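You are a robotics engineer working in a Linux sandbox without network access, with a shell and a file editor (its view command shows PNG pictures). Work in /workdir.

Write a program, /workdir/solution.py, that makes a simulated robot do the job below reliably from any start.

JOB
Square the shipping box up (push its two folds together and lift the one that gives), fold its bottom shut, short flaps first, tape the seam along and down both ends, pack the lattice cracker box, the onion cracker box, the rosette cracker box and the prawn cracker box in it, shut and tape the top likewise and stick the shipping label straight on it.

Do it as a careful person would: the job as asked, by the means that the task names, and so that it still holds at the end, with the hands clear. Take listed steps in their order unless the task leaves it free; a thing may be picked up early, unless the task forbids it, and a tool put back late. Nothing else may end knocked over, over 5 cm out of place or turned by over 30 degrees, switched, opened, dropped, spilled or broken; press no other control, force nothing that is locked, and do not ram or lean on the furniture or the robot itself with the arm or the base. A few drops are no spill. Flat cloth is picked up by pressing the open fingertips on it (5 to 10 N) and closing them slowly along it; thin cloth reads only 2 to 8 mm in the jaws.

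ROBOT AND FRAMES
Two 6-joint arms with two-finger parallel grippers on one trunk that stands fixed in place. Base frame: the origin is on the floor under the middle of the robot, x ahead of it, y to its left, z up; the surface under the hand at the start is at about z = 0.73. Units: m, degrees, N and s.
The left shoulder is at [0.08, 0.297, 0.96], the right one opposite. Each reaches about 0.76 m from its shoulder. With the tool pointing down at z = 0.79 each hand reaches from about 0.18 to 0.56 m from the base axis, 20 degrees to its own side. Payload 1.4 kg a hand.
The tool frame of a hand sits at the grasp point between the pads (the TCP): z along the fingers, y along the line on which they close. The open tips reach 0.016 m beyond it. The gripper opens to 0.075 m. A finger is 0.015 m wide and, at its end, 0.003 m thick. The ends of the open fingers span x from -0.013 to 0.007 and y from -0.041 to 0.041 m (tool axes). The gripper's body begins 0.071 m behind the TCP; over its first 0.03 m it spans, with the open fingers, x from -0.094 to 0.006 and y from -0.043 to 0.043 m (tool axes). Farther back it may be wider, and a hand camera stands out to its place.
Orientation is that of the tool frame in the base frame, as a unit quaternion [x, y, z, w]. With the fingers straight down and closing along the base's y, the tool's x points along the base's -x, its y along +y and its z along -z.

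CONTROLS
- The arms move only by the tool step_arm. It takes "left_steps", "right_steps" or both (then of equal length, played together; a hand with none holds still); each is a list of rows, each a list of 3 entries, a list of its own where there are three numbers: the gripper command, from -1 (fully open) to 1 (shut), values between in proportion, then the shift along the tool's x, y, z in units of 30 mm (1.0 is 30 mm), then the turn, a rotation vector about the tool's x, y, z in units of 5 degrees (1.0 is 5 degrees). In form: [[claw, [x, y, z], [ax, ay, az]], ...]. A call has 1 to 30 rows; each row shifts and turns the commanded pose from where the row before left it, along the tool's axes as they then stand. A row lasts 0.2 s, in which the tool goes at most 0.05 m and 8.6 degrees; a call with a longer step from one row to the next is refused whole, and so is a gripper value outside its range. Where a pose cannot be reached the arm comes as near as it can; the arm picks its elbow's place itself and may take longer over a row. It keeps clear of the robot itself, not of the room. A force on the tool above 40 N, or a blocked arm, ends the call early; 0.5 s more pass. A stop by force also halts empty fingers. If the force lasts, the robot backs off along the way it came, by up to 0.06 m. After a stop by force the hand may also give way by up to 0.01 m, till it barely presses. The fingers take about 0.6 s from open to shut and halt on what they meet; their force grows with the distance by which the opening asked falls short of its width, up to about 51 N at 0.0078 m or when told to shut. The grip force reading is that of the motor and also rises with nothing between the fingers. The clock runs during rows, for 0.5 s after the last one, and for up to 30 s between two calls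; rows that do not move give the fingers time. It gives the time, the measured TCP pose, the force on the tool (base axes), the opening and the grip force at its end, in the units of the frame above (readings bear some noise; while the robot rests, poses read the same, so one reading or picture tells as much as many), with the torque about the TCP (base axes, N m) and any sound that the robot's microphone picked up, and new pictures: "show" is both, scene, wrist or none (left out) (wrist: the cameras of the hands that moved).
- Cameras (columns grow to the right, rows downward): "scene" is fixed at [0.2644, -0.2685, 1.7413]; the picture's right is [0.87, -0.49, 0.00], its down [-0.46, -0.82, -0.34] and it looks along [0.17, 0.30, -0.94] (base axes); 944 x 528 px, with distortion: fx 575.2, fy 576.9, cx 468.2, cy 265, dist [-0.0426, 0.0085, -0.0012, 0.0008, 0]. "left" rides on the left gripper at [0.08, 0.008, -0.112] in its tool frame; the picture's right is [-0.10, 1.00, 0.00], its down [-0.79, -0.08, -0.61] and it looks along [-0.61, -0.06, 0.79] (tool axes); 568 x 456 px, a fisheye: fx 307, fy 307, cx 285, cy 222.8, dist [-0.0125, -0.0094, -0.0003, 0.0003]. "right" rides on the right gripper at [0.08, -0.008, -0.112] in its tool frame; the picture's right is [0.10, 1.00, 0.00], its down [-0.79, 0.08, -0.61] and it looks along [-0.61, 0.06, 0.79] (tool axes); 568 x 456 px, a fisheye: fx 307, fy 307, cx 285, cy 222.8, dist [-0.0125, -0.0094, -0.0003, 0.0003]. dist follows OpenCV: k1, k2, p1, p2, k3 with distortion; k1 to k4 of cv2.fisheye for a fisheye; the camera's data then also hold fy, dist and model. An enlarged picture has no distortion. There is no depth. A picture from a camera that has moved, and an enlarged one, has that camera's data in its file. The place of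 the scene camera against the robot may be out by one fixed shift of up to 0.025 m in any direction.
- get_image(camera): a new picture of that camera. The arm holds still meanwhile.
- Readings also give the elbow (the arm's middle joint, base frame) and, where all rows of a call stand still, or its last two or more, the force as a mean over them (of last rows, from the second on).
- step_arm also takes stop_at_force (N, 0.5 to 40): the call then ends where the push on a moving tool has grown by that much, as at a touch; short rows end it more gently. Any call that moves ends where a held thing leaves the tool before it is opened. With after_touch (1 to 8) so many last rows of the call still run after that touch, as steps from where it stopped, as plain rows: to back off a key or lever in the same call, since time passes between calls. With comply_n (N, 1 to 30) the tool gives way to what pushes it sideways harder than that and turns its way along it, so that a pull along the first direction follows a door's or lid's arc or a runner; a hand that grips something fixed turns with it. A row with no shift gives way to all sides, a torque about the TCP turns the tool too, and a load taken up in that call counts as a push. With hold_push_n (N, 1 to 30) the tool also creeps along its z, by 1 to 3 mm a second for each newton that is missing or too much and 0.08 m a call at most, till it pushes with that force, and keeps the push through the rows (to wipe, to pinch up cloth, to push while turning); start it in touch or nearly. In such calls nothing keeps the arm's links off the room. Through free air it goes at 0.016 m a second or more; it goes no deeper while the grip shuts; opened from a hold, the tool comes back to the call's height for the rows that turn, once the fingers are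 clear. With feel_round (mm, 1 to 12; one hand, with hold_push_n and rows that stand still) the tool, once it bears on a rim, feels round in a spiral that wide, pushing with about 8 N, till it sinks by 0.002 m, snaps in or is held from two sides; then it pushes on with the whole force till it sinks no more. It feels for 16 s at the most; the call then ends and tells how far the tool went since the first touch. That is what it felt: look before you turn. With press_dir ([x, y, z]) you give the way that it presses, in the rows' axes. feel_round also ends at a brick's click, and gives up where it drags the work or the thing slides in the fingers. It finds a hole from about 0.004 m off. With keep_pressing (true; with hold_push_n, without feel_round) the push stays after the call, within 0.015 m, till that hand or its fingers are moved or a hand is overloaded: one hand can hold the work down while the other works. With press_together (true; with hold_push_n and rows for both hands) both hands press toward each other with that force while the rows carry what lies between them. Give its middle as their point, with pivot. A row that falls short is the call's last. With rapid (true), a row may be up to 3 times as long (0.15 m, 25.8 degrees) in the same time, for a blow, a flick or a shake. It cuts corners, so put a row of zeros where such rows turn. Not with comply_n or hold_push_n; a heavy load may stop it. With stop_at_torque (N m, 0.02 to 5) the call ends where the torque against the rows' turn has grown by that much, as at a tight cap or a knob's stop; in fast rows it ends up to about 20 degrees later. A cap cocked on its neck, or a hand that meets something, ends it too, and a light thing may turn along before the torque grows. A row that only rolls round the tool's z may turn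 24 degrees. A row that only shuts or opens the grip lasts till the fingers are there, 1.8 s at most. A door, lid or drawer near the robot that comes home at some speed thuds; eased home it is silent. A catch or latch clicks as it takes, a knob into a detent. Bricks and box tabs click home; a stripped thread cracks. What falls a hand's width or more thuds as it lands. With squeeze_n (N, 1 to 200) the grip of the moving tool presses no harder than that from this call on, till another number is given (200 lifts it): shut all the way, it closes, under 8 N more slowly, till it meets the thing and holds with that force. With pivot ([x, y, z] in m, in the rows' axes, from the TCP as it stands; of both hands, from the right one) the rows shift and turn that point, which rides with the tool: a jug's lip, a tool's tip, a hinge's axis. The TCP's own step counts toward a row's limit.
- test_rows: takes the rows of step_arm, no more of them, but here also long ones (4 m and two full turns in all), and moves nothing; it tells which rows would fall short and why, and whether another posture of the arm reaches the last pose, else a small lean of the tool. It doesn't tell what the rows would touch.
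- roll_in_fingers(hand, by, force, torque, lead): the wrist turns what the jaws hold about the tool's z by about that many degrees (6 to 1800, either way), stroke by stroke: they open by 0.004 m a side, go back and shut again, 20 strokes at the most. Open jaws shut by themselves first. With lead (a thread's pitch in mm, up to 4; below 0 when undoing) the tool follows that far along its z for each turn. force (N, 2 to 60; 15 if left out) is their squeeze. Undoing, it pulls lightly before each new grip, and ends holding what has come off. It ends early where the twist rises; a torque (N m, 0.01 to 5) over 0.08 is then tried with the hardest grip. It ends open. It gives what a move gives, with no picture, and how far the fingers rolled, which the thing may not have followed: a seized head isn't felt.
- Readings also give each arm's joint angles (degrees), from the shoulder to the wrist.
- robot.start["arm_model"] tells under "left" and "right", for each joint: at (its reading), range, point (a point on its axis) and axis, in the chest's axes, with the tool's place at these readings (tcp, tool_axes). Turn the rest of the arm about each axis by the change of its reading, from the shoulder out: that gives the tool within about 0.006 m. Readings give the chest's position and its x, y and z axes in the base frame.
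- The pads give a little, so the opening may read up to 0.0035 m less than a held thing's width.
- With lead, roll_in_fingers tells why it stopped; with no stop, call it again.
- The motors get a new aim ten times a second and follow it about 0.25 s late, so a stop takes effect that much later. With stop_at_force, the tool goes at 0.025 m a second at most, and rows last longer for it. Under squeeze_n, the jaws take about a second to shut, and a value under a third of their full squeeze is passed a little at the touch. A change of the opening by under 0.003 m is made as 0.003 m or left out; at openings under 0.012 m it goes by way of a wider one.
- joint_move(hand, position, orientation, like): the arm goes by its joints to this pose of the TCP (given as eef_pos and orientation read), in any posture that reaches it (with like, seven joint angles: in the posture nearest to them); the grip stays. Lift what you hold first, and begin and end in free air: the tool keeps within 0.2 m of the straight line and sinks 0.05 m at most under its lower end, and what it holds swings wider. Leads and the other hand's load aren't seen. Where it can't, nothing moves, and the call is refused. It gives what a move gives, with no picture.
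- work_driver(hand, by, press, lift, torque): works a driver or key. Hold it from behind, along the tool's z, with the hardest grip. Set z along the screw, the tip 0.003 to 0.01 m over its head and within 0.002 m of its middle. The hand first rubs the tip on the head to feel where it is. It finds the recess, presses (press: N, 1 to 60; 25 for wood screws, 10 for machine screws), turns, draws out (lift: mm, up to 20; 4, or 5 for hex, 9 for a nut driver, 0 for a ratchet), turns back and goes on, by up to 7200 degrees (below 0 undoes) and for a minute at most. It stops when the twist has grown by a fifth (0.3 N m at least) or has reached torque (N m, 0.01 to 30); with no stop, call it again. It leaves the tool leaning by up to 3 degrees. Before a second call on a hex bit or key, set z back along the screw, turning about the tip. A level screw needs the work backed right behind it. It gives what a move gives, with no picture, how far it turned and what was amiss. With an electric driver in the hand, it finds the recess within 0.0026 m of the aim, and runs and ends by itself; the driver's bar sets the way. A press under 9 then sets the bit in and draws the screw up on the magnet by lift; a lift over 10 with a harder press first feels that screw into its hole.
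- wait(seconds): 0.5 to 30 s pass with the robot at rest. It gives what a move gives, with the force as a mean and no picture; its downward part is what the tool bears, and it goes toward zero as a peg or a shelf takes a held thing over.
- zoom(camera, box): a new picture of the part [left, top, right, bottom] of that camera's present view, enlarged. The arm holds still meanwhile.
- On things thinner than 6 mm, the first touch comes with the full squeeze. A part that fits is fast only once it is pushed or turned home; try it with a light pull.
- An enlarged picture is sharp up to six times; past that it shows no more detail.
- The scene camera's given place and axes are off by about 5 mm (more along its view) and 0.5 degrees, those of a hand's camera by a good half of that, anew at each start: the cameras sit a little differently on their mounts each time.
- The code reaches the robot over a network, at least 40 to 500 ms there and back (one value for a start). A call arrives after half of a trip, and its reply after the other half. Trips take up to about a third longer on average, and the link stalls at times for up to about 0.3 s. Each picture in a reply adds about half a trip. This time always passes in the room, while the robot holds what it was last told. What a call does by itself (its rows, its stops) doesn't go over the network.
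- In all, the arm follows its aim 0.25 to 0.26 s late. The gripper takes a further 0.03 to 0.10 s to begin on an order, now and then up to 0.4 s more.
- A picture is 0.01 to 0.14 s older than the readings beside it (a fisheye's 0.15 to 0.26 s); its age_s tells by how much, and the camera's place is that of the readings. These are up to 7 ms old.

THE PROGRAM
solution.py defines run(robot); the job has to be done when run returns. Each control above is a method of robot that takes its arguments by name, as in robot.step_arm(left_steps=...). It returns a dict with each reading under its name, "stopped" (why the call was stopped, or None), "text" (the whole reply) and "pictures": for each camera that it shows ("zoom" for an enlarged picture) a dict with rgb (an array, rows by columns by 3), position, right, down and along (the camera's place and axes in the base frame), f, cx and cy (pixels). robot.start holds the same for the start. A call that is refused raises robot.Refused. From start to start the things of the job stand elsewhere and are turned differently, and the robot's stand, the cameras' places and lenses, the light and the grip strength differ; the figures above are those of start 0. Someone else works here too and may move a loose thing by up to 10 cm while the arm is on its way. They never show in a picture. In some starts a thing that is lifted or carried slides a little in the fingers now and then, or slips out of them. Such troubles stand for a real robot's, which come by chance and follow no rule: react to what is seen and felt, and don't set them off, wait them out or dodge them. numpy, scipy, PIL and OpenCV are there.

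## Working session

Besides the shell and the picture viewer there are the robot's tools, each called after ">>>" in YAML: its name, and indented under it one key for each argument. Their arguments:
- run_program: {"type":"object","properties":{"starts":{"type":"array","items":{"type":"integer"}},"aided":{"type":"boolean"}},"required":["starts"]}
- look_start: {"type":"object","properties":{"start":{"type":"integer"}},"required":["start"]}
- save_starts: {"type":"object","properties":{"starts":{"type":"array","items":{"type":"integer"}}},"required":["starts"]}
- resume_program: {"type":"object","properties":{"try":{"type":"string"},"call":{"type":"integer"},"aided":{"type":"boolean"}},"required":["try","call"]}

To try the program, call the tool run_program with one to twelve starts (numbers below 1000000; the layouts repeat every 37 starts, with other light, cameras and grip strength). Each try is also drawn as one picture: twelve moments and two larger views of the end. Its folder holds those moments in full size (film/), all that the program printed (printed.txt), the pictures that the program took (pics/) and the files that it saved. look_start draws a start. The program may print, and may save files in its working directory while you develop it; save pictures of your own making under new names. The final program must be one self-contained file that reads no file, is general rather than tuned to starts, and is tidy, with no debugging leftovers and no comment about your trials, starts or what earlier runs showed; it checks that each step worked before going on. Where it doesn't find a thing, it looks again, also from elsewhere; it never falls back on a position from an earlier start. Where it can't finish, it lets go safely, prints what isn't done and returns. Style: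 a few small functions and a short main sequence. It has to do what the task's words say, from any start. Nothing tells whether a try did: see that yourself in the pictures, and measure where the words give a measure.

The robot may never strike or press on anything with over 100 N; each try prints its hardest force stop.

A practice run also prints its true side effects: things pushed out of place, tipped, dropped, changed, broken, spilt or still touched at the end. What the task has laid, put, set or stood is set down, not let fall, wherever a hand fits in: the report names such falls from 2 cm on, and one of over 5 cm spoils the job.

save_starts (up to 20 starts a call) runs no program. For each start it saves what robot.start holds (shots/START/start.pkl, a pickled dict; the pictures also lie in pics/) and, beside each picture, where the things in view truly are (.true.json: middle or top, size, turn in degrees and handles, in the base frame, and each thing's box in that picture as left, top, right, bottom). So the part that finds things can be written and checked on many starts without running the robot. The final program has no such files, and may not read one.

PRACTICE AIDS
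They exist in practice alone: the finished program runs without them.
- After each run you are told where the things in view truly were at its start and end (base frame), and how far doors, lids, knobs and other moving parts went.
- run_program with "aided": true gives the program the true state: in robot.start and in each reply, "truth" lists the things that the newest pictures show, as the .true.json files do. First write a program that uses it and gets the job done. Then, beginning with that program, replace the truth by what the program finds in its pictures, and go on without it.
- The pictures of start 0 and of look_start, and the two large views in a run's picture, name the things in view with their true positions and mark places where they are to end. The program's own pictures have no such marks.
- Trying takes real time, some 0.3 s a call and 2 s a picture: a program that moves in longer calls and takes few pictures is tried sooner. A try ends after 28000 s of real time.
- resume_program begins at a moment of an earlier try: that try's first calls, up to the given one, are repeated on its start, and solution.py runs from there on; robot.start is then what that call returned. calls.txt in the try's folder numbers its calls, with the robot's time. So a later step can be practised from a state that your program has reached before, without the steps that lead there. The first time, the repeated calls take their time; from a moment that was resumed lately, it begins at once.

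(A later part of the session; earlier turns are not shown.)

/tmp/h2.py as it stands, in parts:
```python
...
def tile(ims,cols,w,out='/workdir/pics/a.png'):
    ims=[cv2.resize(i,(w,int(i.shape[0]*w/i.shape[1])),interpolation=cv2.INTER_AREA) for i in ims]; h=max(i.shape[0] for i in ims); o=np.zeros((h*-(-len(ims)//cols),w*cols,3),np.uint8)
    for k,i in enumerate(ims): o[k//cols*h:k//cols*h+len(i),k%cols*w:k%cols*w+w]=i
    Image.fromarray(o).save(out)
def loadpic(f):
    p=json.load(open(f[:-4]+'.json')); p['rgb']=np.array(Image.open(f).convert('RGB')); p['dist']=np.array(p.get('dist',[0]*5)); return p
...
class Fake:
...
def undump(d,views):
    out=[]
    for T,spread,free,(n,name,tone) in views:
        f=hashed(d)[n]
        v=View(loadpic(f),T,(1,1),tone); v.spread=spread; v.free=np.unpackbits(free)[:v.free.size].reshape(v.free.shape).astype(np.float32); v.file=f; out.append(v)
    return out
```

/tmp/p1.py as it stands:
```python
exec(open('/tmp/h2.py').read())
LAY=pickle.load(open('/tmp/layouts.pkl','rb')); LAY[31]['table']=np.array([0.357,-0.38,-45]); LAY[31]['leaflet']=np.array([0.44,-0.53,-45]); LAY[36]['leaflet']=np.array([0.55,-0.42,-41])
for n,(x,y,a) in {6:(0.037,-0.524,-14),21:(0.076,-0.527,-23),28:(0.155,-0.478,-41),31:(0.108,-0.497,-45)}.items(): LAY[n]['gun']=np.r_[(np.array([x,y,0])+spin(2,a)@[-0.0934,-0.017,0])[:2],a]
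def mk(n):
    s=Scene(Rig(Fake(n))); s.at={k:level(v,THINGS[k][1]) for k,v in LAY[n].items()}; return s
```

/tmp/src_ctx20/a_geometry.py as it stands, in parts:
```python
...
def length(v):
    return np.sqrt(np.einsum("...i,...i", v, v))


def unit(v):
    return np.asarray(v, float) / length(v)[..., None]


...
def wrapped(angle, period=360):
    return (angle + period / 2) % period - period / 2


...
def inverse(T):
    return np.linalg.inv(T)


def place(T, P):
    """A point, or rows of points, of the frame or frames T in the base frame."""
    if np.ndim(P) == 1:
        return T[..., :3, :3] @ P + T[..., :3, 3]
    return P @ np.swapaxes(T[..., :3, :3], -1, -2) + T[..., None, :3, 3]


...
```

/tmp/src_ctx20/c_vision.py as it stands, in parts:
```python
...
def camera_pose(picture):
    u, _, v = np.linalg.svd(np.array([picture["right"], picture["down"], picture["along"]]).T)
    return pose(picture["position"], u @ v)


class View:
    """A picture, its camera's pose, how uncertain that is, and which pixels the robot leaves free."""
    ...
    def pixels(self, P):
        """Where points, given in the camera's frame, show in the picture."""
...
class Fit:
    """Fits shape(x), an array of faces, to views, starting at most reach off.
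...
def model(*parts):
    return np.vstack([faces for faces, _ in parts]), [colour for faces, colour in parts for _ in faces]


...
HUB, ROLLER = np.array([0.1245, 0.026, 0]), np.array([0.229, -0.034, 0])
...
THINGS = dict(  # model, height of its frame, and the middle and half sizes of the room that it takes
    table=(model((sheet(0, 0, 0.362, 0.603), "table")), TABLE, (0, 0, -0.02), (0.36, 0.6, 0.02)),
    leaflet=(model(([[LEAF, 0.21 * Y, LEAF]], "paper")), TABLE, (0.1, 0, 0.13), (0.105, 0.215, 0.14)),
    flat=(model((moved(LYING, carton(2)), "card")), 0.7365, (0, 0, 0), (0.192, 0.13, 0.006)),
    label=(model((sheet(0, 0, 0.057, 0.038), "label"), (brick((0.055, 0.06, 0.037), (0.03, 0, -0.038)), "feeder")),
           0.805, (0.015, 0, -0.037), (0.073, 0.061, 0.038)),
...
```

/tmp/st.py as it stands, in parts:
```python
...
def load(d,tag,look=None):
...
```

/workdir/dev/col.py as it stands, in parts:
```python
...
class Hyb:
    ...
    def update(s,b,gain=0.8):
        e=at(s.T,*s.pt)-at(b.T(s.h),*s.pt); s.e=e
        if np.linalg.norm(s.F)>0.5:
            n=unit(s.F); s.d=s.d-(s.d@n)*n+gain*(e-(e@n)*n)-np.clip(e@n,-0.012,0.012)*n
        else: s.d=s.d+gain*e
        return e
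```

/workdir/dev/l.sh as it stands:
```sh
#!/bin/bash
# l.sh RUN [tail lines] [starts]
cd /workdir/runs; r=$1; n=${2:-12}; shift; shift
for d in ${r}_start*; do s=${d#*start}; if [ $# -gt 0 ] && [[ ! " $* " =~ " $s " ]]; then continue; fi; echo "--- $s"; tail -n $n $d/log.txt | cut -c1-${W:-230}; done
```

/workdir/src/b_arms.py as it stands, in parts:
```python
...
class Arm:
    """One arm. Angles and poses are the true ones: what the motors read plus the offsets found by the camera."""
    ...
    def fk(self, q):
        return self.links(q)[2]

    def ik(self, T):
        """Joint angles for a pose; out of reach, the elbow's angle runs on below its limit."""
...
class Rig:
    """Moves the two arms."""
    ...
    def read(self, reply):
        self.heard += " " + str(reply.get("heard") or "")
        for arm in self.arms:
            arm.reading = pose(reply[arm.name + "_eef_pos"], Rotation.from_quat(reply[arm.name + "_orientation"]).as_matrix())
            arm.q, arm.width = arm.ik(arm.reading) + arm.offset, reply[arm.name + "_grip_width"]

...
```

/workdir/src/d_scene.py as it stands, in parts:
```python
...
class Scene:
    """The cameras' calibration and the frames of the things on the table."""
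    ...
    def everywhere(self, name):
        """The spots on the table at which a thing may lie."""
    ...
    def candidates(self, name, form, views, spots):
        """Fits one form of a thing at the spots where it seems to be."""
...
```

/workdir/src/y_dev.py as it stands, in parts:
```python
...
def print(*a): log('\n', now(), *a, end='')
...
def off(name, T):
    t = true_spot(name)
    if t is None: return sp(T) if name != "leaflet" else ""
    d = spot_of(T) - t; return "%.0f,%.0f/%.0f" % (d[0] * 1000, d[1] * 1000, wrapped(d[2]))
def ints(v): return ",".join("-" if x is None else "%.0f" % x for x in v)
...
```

```bash
cd /workdir; W=200 dev/l.sh 120 3; cd /tmp; python3 k3.py 6 9 18 21 22 23 28 31 34 36 2 5; sed -n 140,331p /workdir/src/c_vision.py
```

```text
--- 113
 #171 stow (0.399,-0.065,-63) mv4 89[-5,2,1,-1] 79 T89[-2,1,2,-1] e-9,-7,4/-179 
 #186 pack (0.384,-0.071,-66) mv16 89[-4,0,2,-1] 78 T89[-1,1,1,-2] e-9,-5,4/-180 l-1,-2,1 
== 8 fold_short_flaps #186 t=1468
        seen = (first_hit(faces, P + inward) == k) & (P[:, 2] > 0.02) & ((uv > 2) & (uv < view.size - 3)).all(1)
        k, weights, P, along, inward, uv = (v[seen] for v in (k, weights, P, along, inward, uv))
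        behind = first_hit(faces, P - inward)
        self.view, self.uv, self.face, self.colour = view, uv, k, colour[k]
        self.outline = (behind < 0) | (colour[behind] != colour[k])
        normal = unit((view.pixels(P + 1e-3 * along) - uv)[:, ::-1] * [1, -1] + 1e-12)
        across = ((view.pixels(P + inward) - uv) * normal).sum(1)
        self.normal, self.scale = normal * np.sign(across)[:, None], np.abs(across) / 0.0015 + 1
        self.motion = np.stack([(view.pixels(np.einsum("ni,nij->nj", weights, s[k])) - uv) / step for s in shapes[1:]], -1)
        self.slope = np.einsum("ni,nip->np", self.normal, self.motion)

    def strength(self, uv, layers, gap):
        """How much the pixels uv look like these borders."""
        def sample(p):
            p = np.clip(p, 0, self.view.size - 1).astype(np.float32)
            values = np.array([cv2.remap(layer, p, None, cv2.INTER_LINEAR) for layer in layers])
            return np.take_along_axis(values, self.colour[None, None], 0)[0], values[-2], values[-1]

        (inside, light, free), (outside, shade, free_too) = sample(uv + gap * self.normal), sample(uv - gap * self.normal)
        crease = 0.4 * inside * np.minimum(np.abs(light - shade) / 0.15, 1)
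        return np.minimum(free, free_too) * np.where(self.outline, inside - outside, crease)


class Fit:
    """Fits shape(x), an array of faces, to views, starting at most reach off.

    Leaves x, the nudges of the cameras, the covariance of both, how many points of the outline were found,
    and their share of those that should have been.
    """

    def __init__(self, shape, colours, guess, spread, views, reach=0.02, spacing=0.012):
        self.shape, self.views, self.spacing, self.n = shape, views, spacing, len(guess)
        names = sorted(set(colours))
        self.colour = np.array([names.index(name) for name in colours])
        self.guess = np.r_[guess, np.zeros(6 * len(views))]
        self.spread = np.concatenate([spread] + [view.spread for view in views])
        self.state, self.information = np.zeros(len(self.guess)), np.eye(len(self.guess))
        self.layers = {view: view.layers(names) for view in views}
        while reach > 0.002:
            self.scatter(reach)
            reach *= 0.55
        for window in (0.005, 0.004, 0.003, 0.002):
            self.polish(window)
        values = self.guess + self.state * self.spread
        self.x, self.nudges = values[:self.n], values[self.n:].reshape(-1, 6)
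        self.covariance = np.linalg.inv(self.information) * np.outer(self.spread, self.spread)

    def edges(self):
        values = self.guess + self.spread * (self.state + 1e-3 * np.eye(len(self.state) + 1, len(self.state), -1))
        shapes = [self.shape(v[:self.n]) for v in values[:self.n + 1]]
        found = []
        for i, view in enumerate(self.views):
            own = self.n + 6 * i + np.arange(6)
            eyes = [inverse(nudged(view.T, values[j, own])) for j in np.r_[0, own + 1]]
            edge = Edges(view, [moved(eyes[0], s) for s in shapes] + [moved(eye, shapes[0]) for eye in eyes[1:]],
                         1e-3, self.colour, self.spacing)
            columns = np.eye(len(self.state))[np.r_[np.arange(self.n), own]]
            edge.motion, edge.slope = edge.motion @ columns, edge.slope @ columns
            found += [edge] * (len(edge.uv) > 3)
        return found

    def scatter(self, reach):
        """Tries random changes of about this size on blurred pictures and keeps the best."""
        edges = self.edges()
        if not edges:
            return
        slope = np.vstack([e.slope / e.scale[:, None] for e in edges])
        stiffness, modes = np.linalg.eigh(slope.T @ slope / len(slope) * 4 / reach ** 2)
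        modes = modes / np.sqrt(1 + np.abs(stiffness)) * (stiffness > 0.05)
        gaps = [max(1.2, 0.3 * reach * np.median(e.scale)) for e in edges]
        blurred = [[cv2.GaussianBlur(m, (0, 0), 0.7 * gap) for m in self.layers[e.view]] for e, gap in zip(edges, gaps)]
        best = np.zeros(len(self.state))
        for size in (1, 0.6, 0.35):
            tries = best + size * RANDOM.normal(size=(300, len(best))) @ modes.T * (np.arange(300) > 0)[:, None]
            score = sum(e.strength(e.uv + np.moveaxis(e.motion @ tries.T, -1, 0), layers, gap).sum(1)
                        for e, layers, gap in zip(edges, blurred, gaps))
            best = tries[np.argsort(0.004 * len(slope) * ((self.state + tries) ** 2).sum(1) - score)[:8]].mean(0)
        self.state += best

    def polish(self, window):
        """Pulls each border point to the strongest edge beside it, by weighted least squares."""
        self.information, pull = np.eye(len(self.state)), -self.state
        self.hits, self.sought = np.zeros((2, len(self.colour)))
        for e in self.edges():
            offsets = np.linspace(-1, 1, 25)[:, None] * np.maximum(window * e.scale, 2)
            strength = e.strength(e.uv + offsets[..., None] * e.normal, self.layers[e.view], 1.5)
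            peak = np.maximum(strength - 0.7 * strength.max(0), 0) + 1e-9
            offset, noise = (peak * offsets).sum(0) / peak.sum(0), 0.7 + 0.001 * e.scale
            weight = np.maximum(strength.max(0), 0) / (1 + (offset / noise / 1.5) ** 2) / noise ** 2 / 3
            self.information += e.slope.T @ (weight[:, None] * e.slope)
            pull = pull + e.slope.T @ (weight * offset)
            u, v = np.clip(e.uv + np.array([[[-3]], [[3]]]) * e.normal, 0, e.view.size - 1).astype(int).T
            counts = e.outline & (self.layers[e.view][-1][v, u].min(1) > 0.5)
            np.add.at(self.sought, e.face, counts)
            np.add.at(self.hits, e.face, counts & (strength.max(0) > 0.3))
        self.state += np.linalg.solve(self.information, pull)
        self.share = self.hits.sum() / (self.sought.sum() + 5)


def search(views, model, z, spots, penalty=0.4, samples=150):
    """Yields spots at which the model's colours, seen from above, match the views, the best first."""
    faces, colours = model
    area, eye, cell, corner = length(np.cross(faces[:, 1], faces[:, 2])), np.array([-0.1, 0.01, 2]), 0.004, np.array([-0.3, -1.2])
    k = RANDOM.choice(len(faces), 3000, p=area / area.sum())
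    P = np.einsum("ni,nij->nj", np.c_[np.ones(len(k)), RANDOM.uniform(-1, 1, (len(k), 2))], faces[k])
    top = np.flatnonzero(first_hit(moved(pose(-eye), faces), P - eye) == k)[:samples]
    groups, maps = [(colours[face], round(height / 0.03)) for face, height in zip(k[top], P[top, 2])], []
    cells = grid(np.arange(1.5, 400, 4), np.arange(1.5, 500, 4), [0]) * cell + [*corner, z]
    for group in sorted(set(groups)):
        Q, match = P[top][[g == group for g in groups]], 0
        for view in views:
            uv = view.pixels(place(inverse(view.T), cells + Q[:, 2].mean() * Z)).astype(np.float32).reshape(100, 125, 2)
            evidence = ((1 + penalty) * view.colour(group[0]) - penalty) * view.usable(colours)
            match = match + cv2.remap(evidence, cv2.resize(uv, (500, 400)), None, cv2.INTER_LINEAR)
        maps.append((Q[:, :2], cv2.GaussianBlur(np.clip(match, -penalty, 1), (0, 0), 1.0)))

    def score(spots):
        total = 0
        for Q, match in maps:
            ij = np.round((spin(2, spots[:, 2])[:, :2, :2] @ Q.T + (spots[:, :2] - corner)[..., None]) / cell).astype(int)
            total = total + match[np.clip(ij[:, 0], 0, 399), np.clip(ij[:, 1], 0, 499)].sum(1)
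        return total

    scores = np.concatenate([score(part) for part in np.array_split(spots, 20)])
    while scores.max() > -samples:
        spot = spots[scores.argmax()]
        scores[(length(spots[:, :2] - spot[:2]) < 0.05) & (abs(wrapped(spots[:, 2] - spot[2])) < 40)] = -samples
        near = spot + grid(*[np.linspace(-1, 1, 7)] * 3) * [0.015, 0.015, 12]
        yield near[score(near).argmax()]


# ---------------------------------------------------------------- the things' shapes

def brick(half, centre=(0, 0, 0)):
    H = np.diag(half)
    return np.array([[s * H[i] + centre, H[i - 1], H[i - 2]] for i in range(3) for s in (1, -1)])


def sheet(x, y, half_x, half_y, z=0.):
    return np.array([[(x, y, z), half_x * X, half_y * Y]])


def disc(centre, radius):
    return np.array([[centre + 1e-8 * a * Z, radius * toward(a), 0.176 * radius * toward(a + 90)] for a in range(0, 180, 20)])


def model(*parts):
    return np.vstack([faces for faces, _ in parts]), [colour for faces, colour in parts for _ in faces]


def carton(shear=90, upper=(0, 0, 0, 0), lower=(0, 0, 0, 0)):
    """The box's faces: for the left, right, near and far wall in turn, the wall, its upper and its lower flap."""
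    across, faces = toward(shear), []
    walls = ((-0.111 * X, -across, 0.081, 0.047), (0.111 * X, across, 0.081, 0.047),
             (-0.081 * across, X, 0.111, 0.051), (0.081 * across, -X, 0.111, 0.051))
    for (middle, run, half, hinge), *angles in zip(walls, upper, lower):
        faces.append([middle, half * run, hinge * Z])
        for end, (along, inward, _) in zip((Z, -Z), toward(angles)):
            out = 0.04 * (along * end + inward * np.cross(Z, run))
            faces.append([middle + hinge * end + out, (half - 0.003) * run, out])
    return np.array(faces)


def cracker_model(colour):
    return model((np.delete(brick((0.0425, 0.027, 0.019)), 4, 0), colour), (sheet(0, -0.0065, 0.0425, 0.0205, 0.019), colour),
                 (sheet(0, 0.0205, 0.0425, 0.0065, 0.019), "band"))


def rim(x, y):
    return np.vstack([sheet(s * x, 0, 0.03, y) for s in (1, -1)] + [sheet(0, s * y, x, 0.03) for s in (1, -1)])


CRACKERS = ("lattice", "onion", "rosette", "prawn")
HUB, ROLLER = np.array([0.1245, 0.026, 0]), np.array([0.229, -0.034, 0])
DRUM = np.array([[HUB + 0.051 * toward(a), 0.0137 * toward(a + 90), 0.025 * Z] for a in range(0, 360, 30)])
LEAF = 0.149 * spin(1, 27)[:, 2]
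LYING, HALF_TURN = pose(R=spin(0, 90)), pose(R=spin(2, 180))
GUN_OUTLINE = np.vstack([grid((-0.06, 0, 0.06), [0], [0]), HUB + 0.055 * toward(np.arange(0, 360, 45)), ROLLER + [0.015, 0, 0]])
CRACKER_OUTLINE = grid((-0.043, 0, 0.043), (-0.027, 0.027), [0])
TABLE_TOP = np.array([0.362, 0.603, 1])
TABLE_RIM = model((rim(0.33, 0.57), "table"), (rim(0.39, 0.63), "beyond"))
THINGS = dict(  # model, height of its frame, and the middle and half sizes of the room that it takes
    table=(model((sheet(0, 0, 0.362, 0.603), "table")), TABLE, (0, 0, -0.02), (0.36, 0.6, 0.02)),
    leaflet=(model(([[LEAF, 0.21 * Y, LEAF]], "paper")), TABLE, (0.1, 0, 0.13), (0.105, 0.215, 0.14)),
    flat=(model((moved(LYING, carton(2)), "card")), 0.7365, (0, 0, 0), (0.192, 0.13, 0.006)),
    label=(model((sheet(0, 0, 0.057, 0.038), "label"), (brick((0.055, 0.06, 0.037), (0.03, 0, -0.038)), "feeder")),
           0.805, (0.015, 0, -0.037), (0.073, 0.061, 0.038)),
    gun=(model((brick((0.064, 0.01, 0.0135), 0.002 * Z), "red"), (disc(HUB + 0.026 * Z, 0.035), "red"),
               (disc(HUB + 0.025 * Z, 0.051), "roll"), (DRUM, "roll")), 0.759, (0.09, 0.012, 0), (0.156, 0.066, 0.03)),
    **{name: (cracker_model(name), 0.749, (0, 0, 0), (0.0425, 0.027, 0.019)) for name in CRACKERS})
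FALLEN = {name: [(model((brick(half), name)), TABLE + half[2], (0, 0, 0), half)
                 for half in ((0.0425, 0.027, 0.019), (0.0425, 0.019, 0.027), (0.019, 0.027, 0.0425))] for name in CRACKERS}
```

View /workdir/pics/a.png

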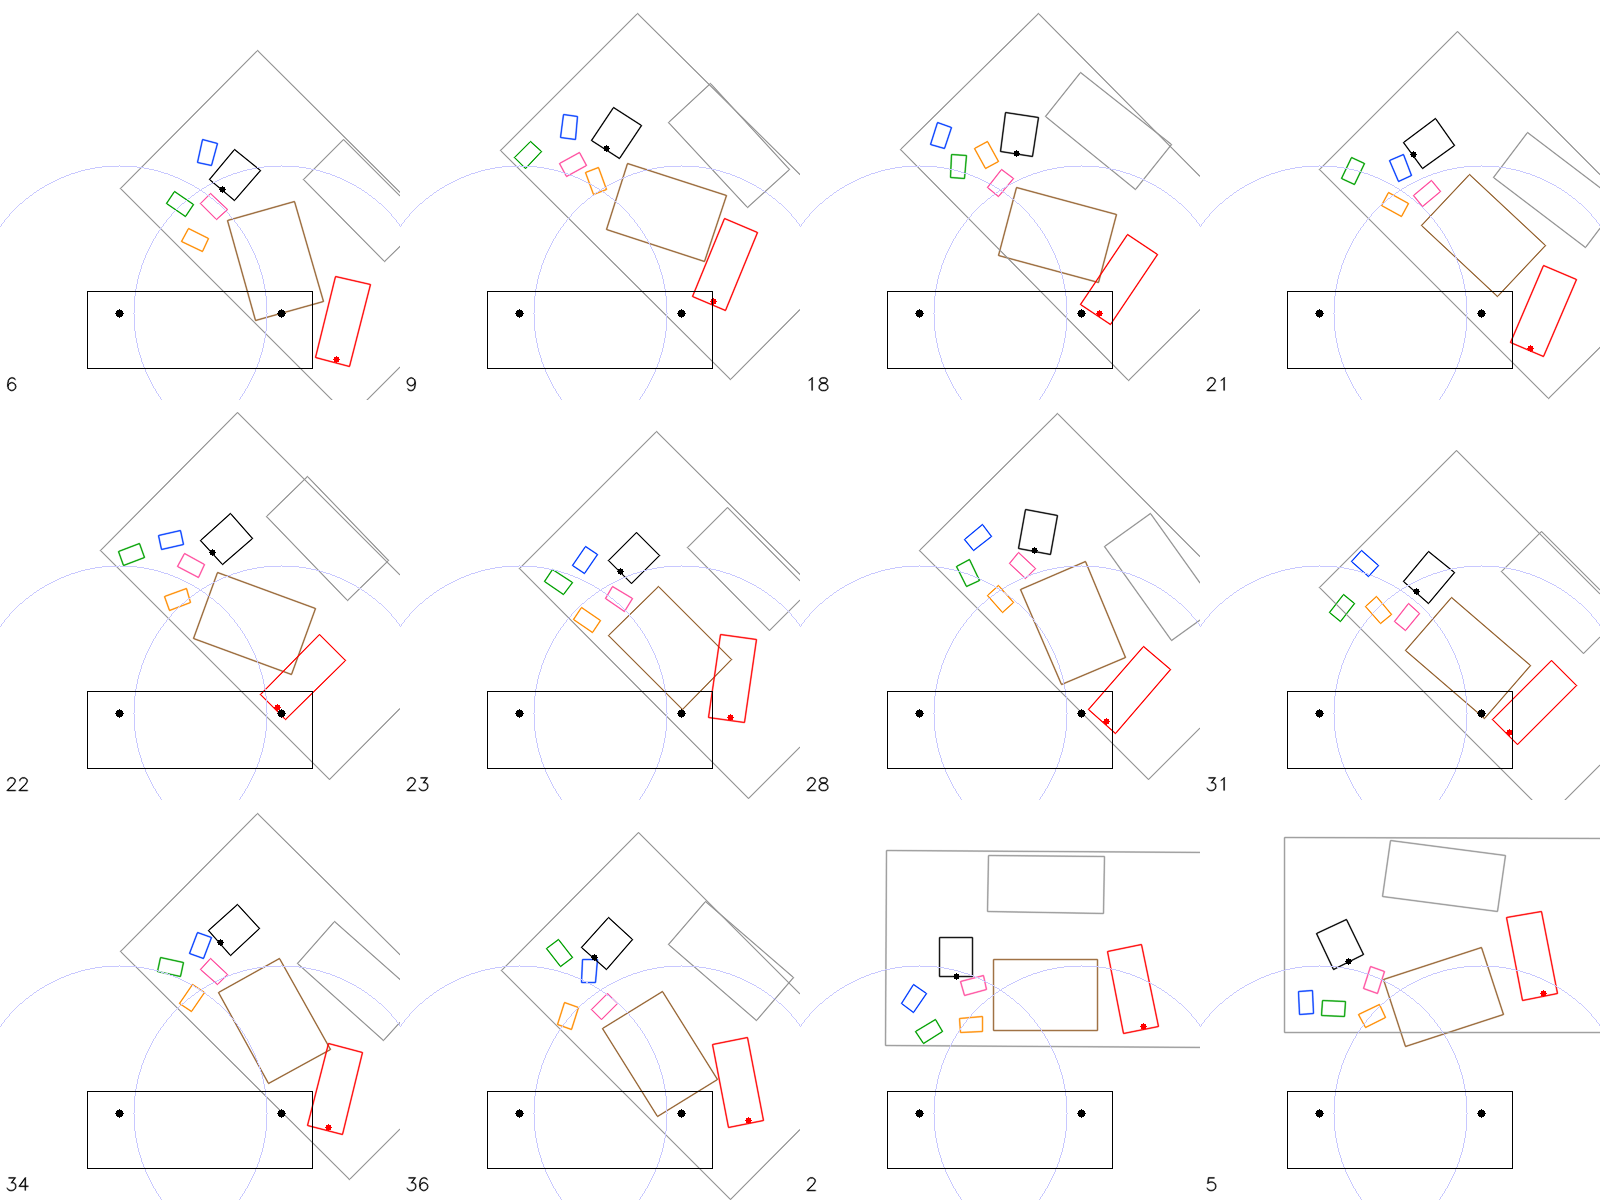

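```bash
cd /workdir; ls runs/118_start112/pics | sed -n 1,400p | grep right | sed -n 14,26p | tr '\n' ' '; grep -n "take r gun" runs/118_start112/log.txt | cut -c1-100
```

```text
058_right.png 062_right.json 062_right.png 069_right.json 069_right.png 075_right.json 075_right.png 084_right.json 084_right.png 087_right.json 087_right.png 094_right.json 094_right.png 4: #55 take r gun 8 gun -5,-12/-2; w22 True
6: #71 take r gun 8 gun -11,-11/-3; w22 True
33: #292 take r gun 8 gun -11,-12/-3; w22 True inhand 5 -1,0,-3 89 inhand 5 -0,0,-3 92 84,10y-54 101
84: #747 take r gun 8 gun -11,-13/-2; w22 True inhand 6 0,0,-3 93 inhand 5 0,0,-4 91 81,5y-62 101,35
91: #857 take r gun 8 gun -11,-12/-2; w22 True
```

```bash
cd /workdir; cat > /tmp/v5.py <<'EOF'
exec(open('/tmp/h2.py').read())
d='/workdir/runs/118_start112/pics/'
fs=sorted(glob.glob(d+'*_right.png')); print([os.path.basename(f)[:3] for f in fs[:22]])
ims=[np.array(Image.open(f).convert('RGB')) for f in fs[8:14]]
tile(ims,3,520)
EOF
python3 /tmp/v5.py; W=400 dev/l.sh 117 400 22 | sed 's/\[[lr] gap[^]]*\]//g' | sed 's/SHORT [0-9]* r (row [0-9]*: //g' | cut -c1-300 | head -24
```

```text
['000', '037', '042', '046', '051', '054', '058', '062', '069', '075', '084', '087', '094', '103', '119', '124', '139', '144', '161', '165', '178', '190']
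--- 22
 lea ; fla 5,-5/-0; lab 14,-4/-1; gun 15,13/-10; lat 6,-2/-1; oni 2,-2/-2; ros 6,-4/-2; pra 10,-6/4;
 tab (0.498,-0.308,-45); fla 2,0/-0; lea ; lab 3,3/0; gun 12,2/-4; lat 2,3/-1; oni 3,5/1; ros 5,2/-1; pra 3,3/-0;
== 0 make_room #55 t=90 gun 6,-2/-1; gun -7,-125/57;
 #70 take l lat 8 lat 5,1/-0; w54 True
 #77 put lat (0.600,0.175,-150) lat -0,6/0;
 #86 take r ros 7 ros 4,3/-0; w54 True
 #96 put ros (0.600,0.075,180) ros 4,2/1;
 #108 take l pra -6 pra 3,3/-0; pra 5,5/0; w75 False
== 1 unfold #120 t=229 spot (0.464,-0.160,-98) 11
 #125 slide (0.399,-0.202,-110) mv2 2[-0,0,0,0] 94 T2[0,-,0,0] e4,0,-1/-0 l-1,1,-3 r-1,-0,-1 
 #132 slide (0.469,-0.165,-96) mv7 2[-0,0,0,-0] 92 T2[0,-,-0,0] e5,2,-1/-0 l-2,-1,-3 
 #135 slide (0.470,-0.164,-96) mv4 2[-0,0,-0,-0] 90 T2[0,-,-0,0] e5,2,-1/-0 l-2,-1,-3 
 #139 slide (0.470,-0.164,-96) mv0 2[-0,0,-0,-0] 95 T2[0,-,-0,0] e5,1,-1/-0 l-1,-1,-2 r-1,0,-2 
 #144 prise (0.469,-0.163,-96) mv1 2[-0,0,0,-0] 92 T2[0,-0,-0,0] e4,2,-0/0 l-0,-2,-2 r-1,1,-2 
 #161 prise (0.471,-0.133,-96) mv42 24[0,0,0,-0] 54/85 T23[0,-0,0,0] e4,3,1/-0 l-0,-2,-2 r0,0,-0 
== 2 stand_up #161 t=299 spot (0.440,-0.100,-50) 14
 #166 stand_up (0.472,-0.136,-96) mv3 24[1,0,-0,-1] 86 T23[0,-0,0,0] e5,-0,0/0 l-0,1,-4 r0,-1,2 
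 #183 stand_up (0.446,-0.108,-50) mv10 40[-2,1,-1,-1] 85 T40[0,-0,0,-0] e6,0,-0/-0 l-2,-2,-3 r1,-0,2 
== 3 fold_short_flaps #183 t=333
```

View /workdir/pics/a.png

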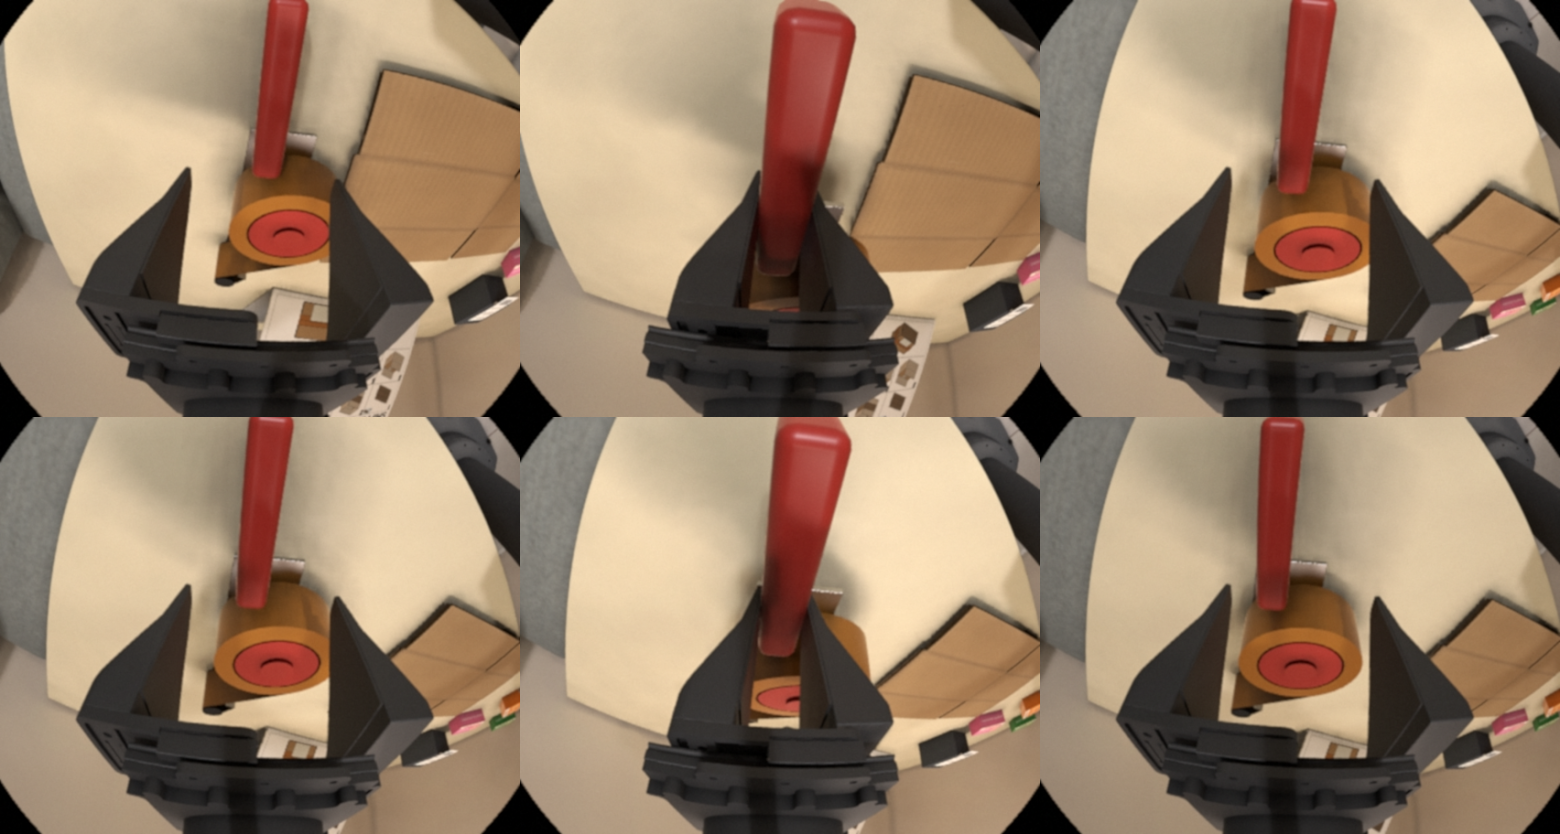

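```bash
cd /workdir; cat > /tmp/v5.py <<'EOF'
exec(open('/tmp/h2.py').read())
# rectified top views of the gun from hand pictures, with a grid in the gun's frame
out=[]
for run in ('117_start22','117_start9','118_start112','118_start119'):
    d='/workdir/runs/%s/'%run
    st=pickle.load(open(d+'state_0.pkl','rb')); G=st['scene']['home']['gun']; arm=Arm('right',-1); vars(arm).update({k:v for k,v in st['right'].items()})
    c=[]
    for f in sorted(glob.glob(d+'pics/*_right.png'))[1:12]:
        p=loadpic(f); Tr=camera_pose(p)@inverse(arm.camera); T=arm.fk(arm.ik(Tr)+arm.offset)@arm.mount
        v=View(p,T,(1,1)); q=place(inverse(T),place(G,ROLLER))
        if unit(q)[2]>0.75 and v.pixels(q[None])[0,1]<260: c.append((length(q),f,v))
    for _,f,v in sorted(c,key=lambda c:c[0])[:2]:
        u,w=v.pixels(place(inverse(v.T),place(G,np.array([0.18,0,0])))[None])[0].astype(int)
        im=np.pad(v.picture['rgb'],((80,80),(80,80),(0,0)))[w:w+160,u:u+160]; out.append(cv2.resize(im,(480,480),interpolation=cv2.INTER_CUBIC)); print(f[14:],'%.2f'%_)
tile(out,4,400)
EOF
python3 /tmp/v5.py
```

```text
117_start22/pics/082_right.png 0.23
117_start22/pics/070_right.png 0.27
117_start9/pics/050_right.png 0.43
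118_start112/pics/058_right.png 0.52
118_start112/pics/054_right.png 0.55
118_start119/pics/059_right.png 0.79
```

View /workdir/pics/a.png

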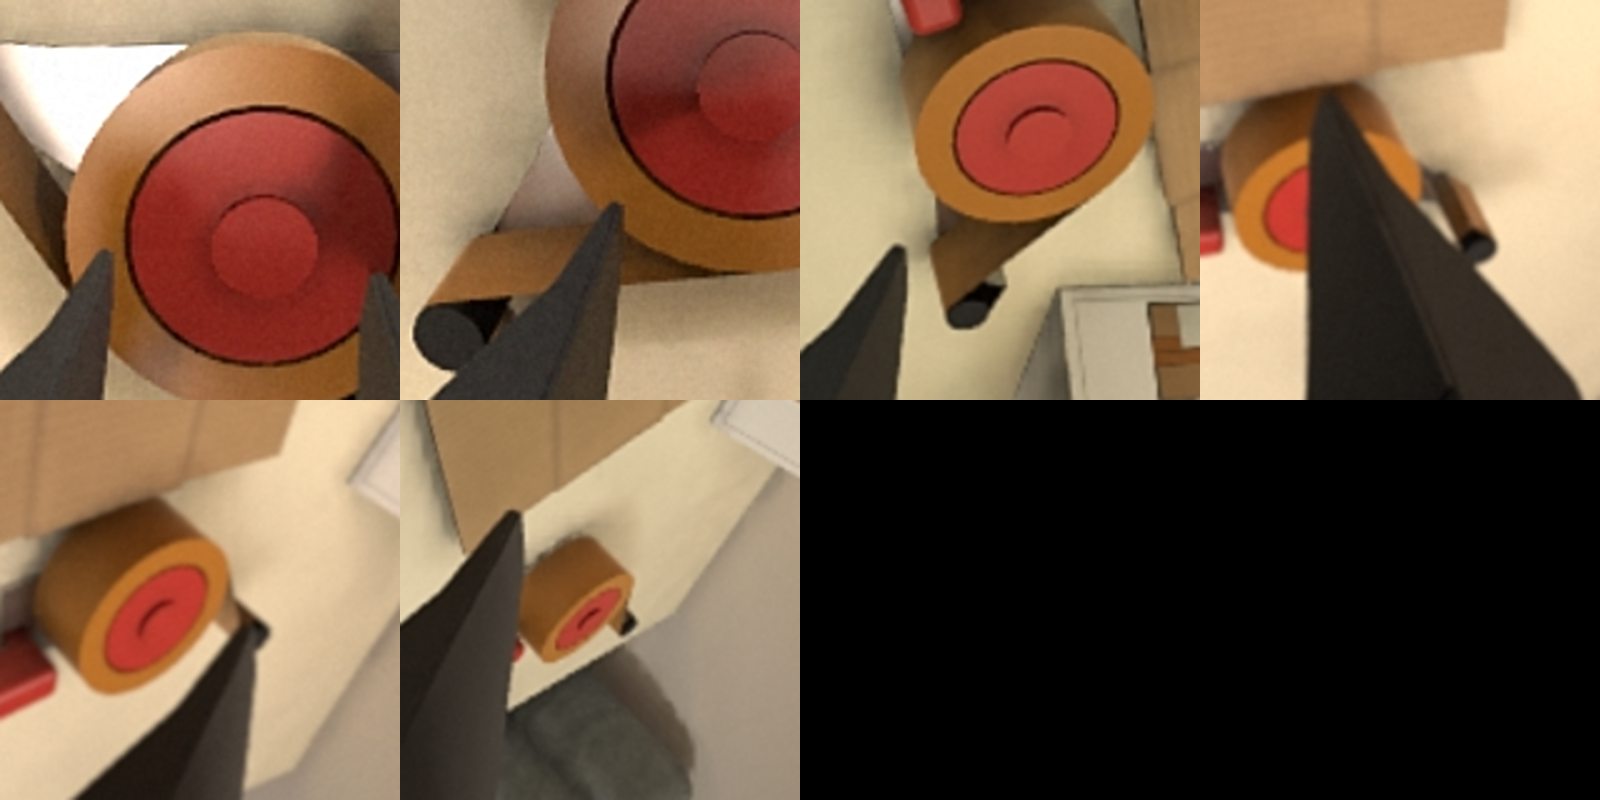

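```bash
cd /workdir; cat /tmp/t5.py; sed -n 30,60p /tmp/h2.py; cat /tmp/t4.py; cat /tmp/st.py
```

```text
exec(open('/tmp/h2.py').read())
ims=[]
for d,k in (('117_start18',-2),('117_start28',None)):
    d='/workdir/runs/'+d
    fs=sorted(glob.glob(d+'/find_*.pkl'),key=lambda f:int(f.split('_')[-1][:-4])); G=[g for g in (pickle.load(open(f,'rb')) for f in fs) if g['name']=='gun']
    g=G[2] if k else G[1]
    for v in undump(d,g['views']):
        im=draw(v); P=place(inverse(v.T)@g['after'],GUN_OUTLINE)
        for u in v.pixels(P): cv2.circle(im,tuple(int(x) for x in u),3,(0,255,255),-1)
        ims.append(im)
tile(ims,3,500,'/workdir/pics/b.png')
def hashed(d):
    if d not in HS: HS[d]={int(np.array(Image.open(g).convert('RGB'))[::7,::7].sum()):g for g in glob.glob(d+'/pics/*.png')}
    return HS[d]
def undump(d,views):
    out=[]
    for T,spread,free,(n,name,tone) in views:
        f=hashed(d)[n]
        v=View(loadpic(f),T,(1,1),tone); v.spread=spread; v.free=np.unpackbits(free)[:v.free.size].reshape(v.free.shape).astype(np.float32); v.file=f; out.append(v)
    return out
exec(open('/tmp/p1.py').read())
for n in range(37):
    s=mk(n); r=s.rig.right; h=slanted(s,r,'gun',s.at['gun'],HANDLE_GRIPS)[1].max()
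    if h<3:
        t=time.time(); F,p=next_drag(s); print(n,'%.0f'%h,spot_of(F[0]),spot_of(F[-1]),'press',r.ease(F,p,s.blocks('gun'),0.05).round(),'room',s.room(F,GUN_OUTLINE[3:],('gun',),-0.01).round(),end=' '); s.at['gun']=F[-1]; print('%.0f'%slanted(s,r,'gun',s.at['gun'],HANDLE_GRIPS)[1].max(),'%.0f'%readiness(s,'gun')[1],'%.1fs'%(time.time()-t))
exec(open('/tmp/h2.py').read())
def load(d,tag,look=None):
    d='/workdir/runs/'+d.replace('_','_start'); data=pickle.load(open(f'{d}/state_{tag}.pkl','rb'))
    objs={k:c.__new__(c) for k,c in dict(scene=Scene,rig=Rig,left=Arm,right=Arm,box=Box).items()}
    def dec(v): return objs[v[1:]] if isinstance(v,str) and v[:1]=='@' else type(v)(map(dec,v)) if isinstance(v,(tuple,list)) else v
    for k,o in objs.items(): vars(o).update({a:dec(v) for a,v in data[k].items()})
    s=objs['scene']; s.form={n:THINGS[n] if n=='gun' else f for n,f in s.form.items()}; s.rig.robot=Fake(0); s.dir=d
    if look:
        L=pickle.load(open(f'{d}/look_{look}.pkl','rb')); s.L=L
        for k in ('T','shear','upper','lower'): setattr(s.box,k,L[k])
        for T,_,_,(_,name,_) in L['views']:
            for a in s.rig.arms:
                if a.name==name: a.aim=T@inverse(a.mount); a.q=a.ik(a.aim)
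    return s
```

```bash
cd /workdir; cat > /tmp/t6.py <<'EOF'
exec(open('/tmp/h2.py').read())
STRIP=np.array([[(0.1942,0.0058,0),(0.0252,-0.0452,0),0.024*Z]])
old=THINGS['gun']; new=(model((old[0][0][:6],'red'),(STRIP,'roll'),*[(f[None],c) for f,c in list(zip(*old[0]))[6:]]),)+old[1:]
LAST=[]; _F=Fit.__init__
def _i(s,*a,**k): _F(s,*a,**k); LAST.append(s)
Fit.__init__=_i
for d in sys.argv[1:]:
    d='/workdir/runs/'+d.replace('_','_start')
    fs=sorted(glob.glob(d+'/find_*.pkl'),key=lambda f:int(f.split('_')[-1][:-4])); G=[(f,g) for f in fs for g in [pickle.load(open(f,'rb'))] if g['name']=='gun'][:4]
    for f,g in G:
        s=Scene(Rig(Fake(0))); s.at=g['at']; views=undump(d,g['views']); out=''
        for form in (old,new):
            LAST.clear(); spots=s.everywhere('gun') if g['spots'] is None else g['spots'].astype(float)
            s.candidates('gun',form,views,spots)
            out+=' | '+' '.join('%.2f h%d+%d s%.1f e%s'%(F.share,F.hits[:6].sum(),F.hits[6]*(form is new),F.covariance[2,2]**.5,'?' if g['true'] is None else '%.0f/%.0f'%(1000*length((F.x-g['true'])[:2]),wrapped((F.x-g['true'])[2]))) for F in sorted(LAST,key=lambda F:-F.share)[:2])
        print(d[-8:],os.path.basename(f)[5:-4],len(views),len(spots),out)
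EOF
python3 /tmp/t6.py 117_22 117_9 117_18 117_28 117_31 117_6 118_112 2>&1 | cut -c1-200
```

```text
_start22 55_4 15 101840  | 0.67 h2+0 s0.7 e59/27 0.51 h0+0 s0.7 e219/116 | 0.64 h14+70 s0.4 e5/-2 0.43 h0+0 s0.7 e225/121
_start22 58_9 2 125  | 0.81 h13+0 s0.8 e7/-1 | 0.85 h13+9 s0.7 e6/-1
_start22 69_10 2 125  | 0.58 h0+0 s1.2 e131/60 | 0.58 h0+3 s1.1 e125/57
7_start9 55_4 15 101840  | 0.76 h69+0 s0.5 e13/2 | 0.76 h68+39 s0.4 e12/3
7_start9 58_9 2 125  | 0.86 h18+0 s0.6 e15/3 | 0.91 h18+5 s0.6 e14/3
7_start9 71_10 2 125  | 0.86 h35+0 s0.6 e17/1 | 0.89 h35+6 s0.6 e17/1
_start18 55_4 15 101840  | 0.69 h14+0 s0.6 e12/-6 0.59 h3+0 s0.7 e70/-32 | 0.70 h11+41 s0.5 e7/2
_start18 58_9 2 125  | 0.77 h11+0 s0.9 e7/1 | 0.80 h12+13 s0.7 e7/2
_start18 68_10 2 125  | 0.65 h0+0 s1.2 e91/42 | 0.56 h0+2 s1.2 e83/38
_start28 55_4 15 101840  | 0.52 h0+0 s1.1 e117/-55 0.50 h0+0 s1.0 e238/-138 | 0.72 h0+51 s0.6 e12/-1
_start28 58_10 2 125  | 0.71 h0+0 s1.3 e90/-42 | 0.65 h0+1 s1.2 e91/-42
_start28 61_11 2 125  | 0.67 h0+0 s1.2 e63/-30 | 0.59 h0+0 s1.2 e62/-30
_start28 64_12 2 125  | 0.69 h0+0 s1.3 e96/-44 | 0.71 h0+0 s1.3 e66/-30
_start31 55_4 15 101840  | 0.35 h0+0 s1.5 e238/-162 0.33 h0+0 s1.9 e164/-89 | 0.62 h0+0 s1.5 e39/-21 0.30 h0+0 s1.7 e207/-121
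_start31 55_9 15 101840  | 0.33 h0+0 s1.9 e160/-83 0.33 h0+0 s1.6 e241/-157 | 0.70 h0+2 s1.3 e14/-7 0.51 h0+14 s1.2 e227/129
_start31 58_10 2 125  | 0.54 h0+0 s1.7 e61/-30 | 0.53 h0+1 s1.6 e62/-31
_start31 58_11 2 12000  | 0.70 h17+0 s0.8 e10/-1 0.50 h0+0 s1.6 e80/-39 | 0.73 h18+12 s0.7 e9/-1
7_start6 55_4 15 101840  | 0.91 h20+0 s0.8 e4/1 | 0.80 h20+24 s0.7 e3/1
7_start6 55_9 15 101840  | 0.91 h20+0 s0.8 e5/1 | 0.01 h0+0 s3.2 e792/-28 0.00 h0+0 s4.5 e835/-47
7_start6 61_10 3 101840  | 0.80 h20+0 s2.6 e1/-179 0.80 h20+0 s2.7 e2/-178 | 0.80 h20+0 s2.6 e1/180 0.80 h20+0 s2.7 e2/-178
start112 55_4 15 101840  | 0.89 h182+0 s0.5 e11/-2 | 0.89 h181+18 s0.4 e11/-2
start112 58_9 2 125  | 0.86 h50+0 s0.4 e13/-2 | 0.85 h48+14 s0.4 e12/-3
start112 71_10 2 125  | 0.88 h36+0 s0.5 e16/-3 | 0.89 h36+31 s0.4 e16/-3
start112 74_11 2 125  | 0.88 h33+0 s0.5 e16/-3 | 0.89 h34+30 s0.4 e16/-3
```

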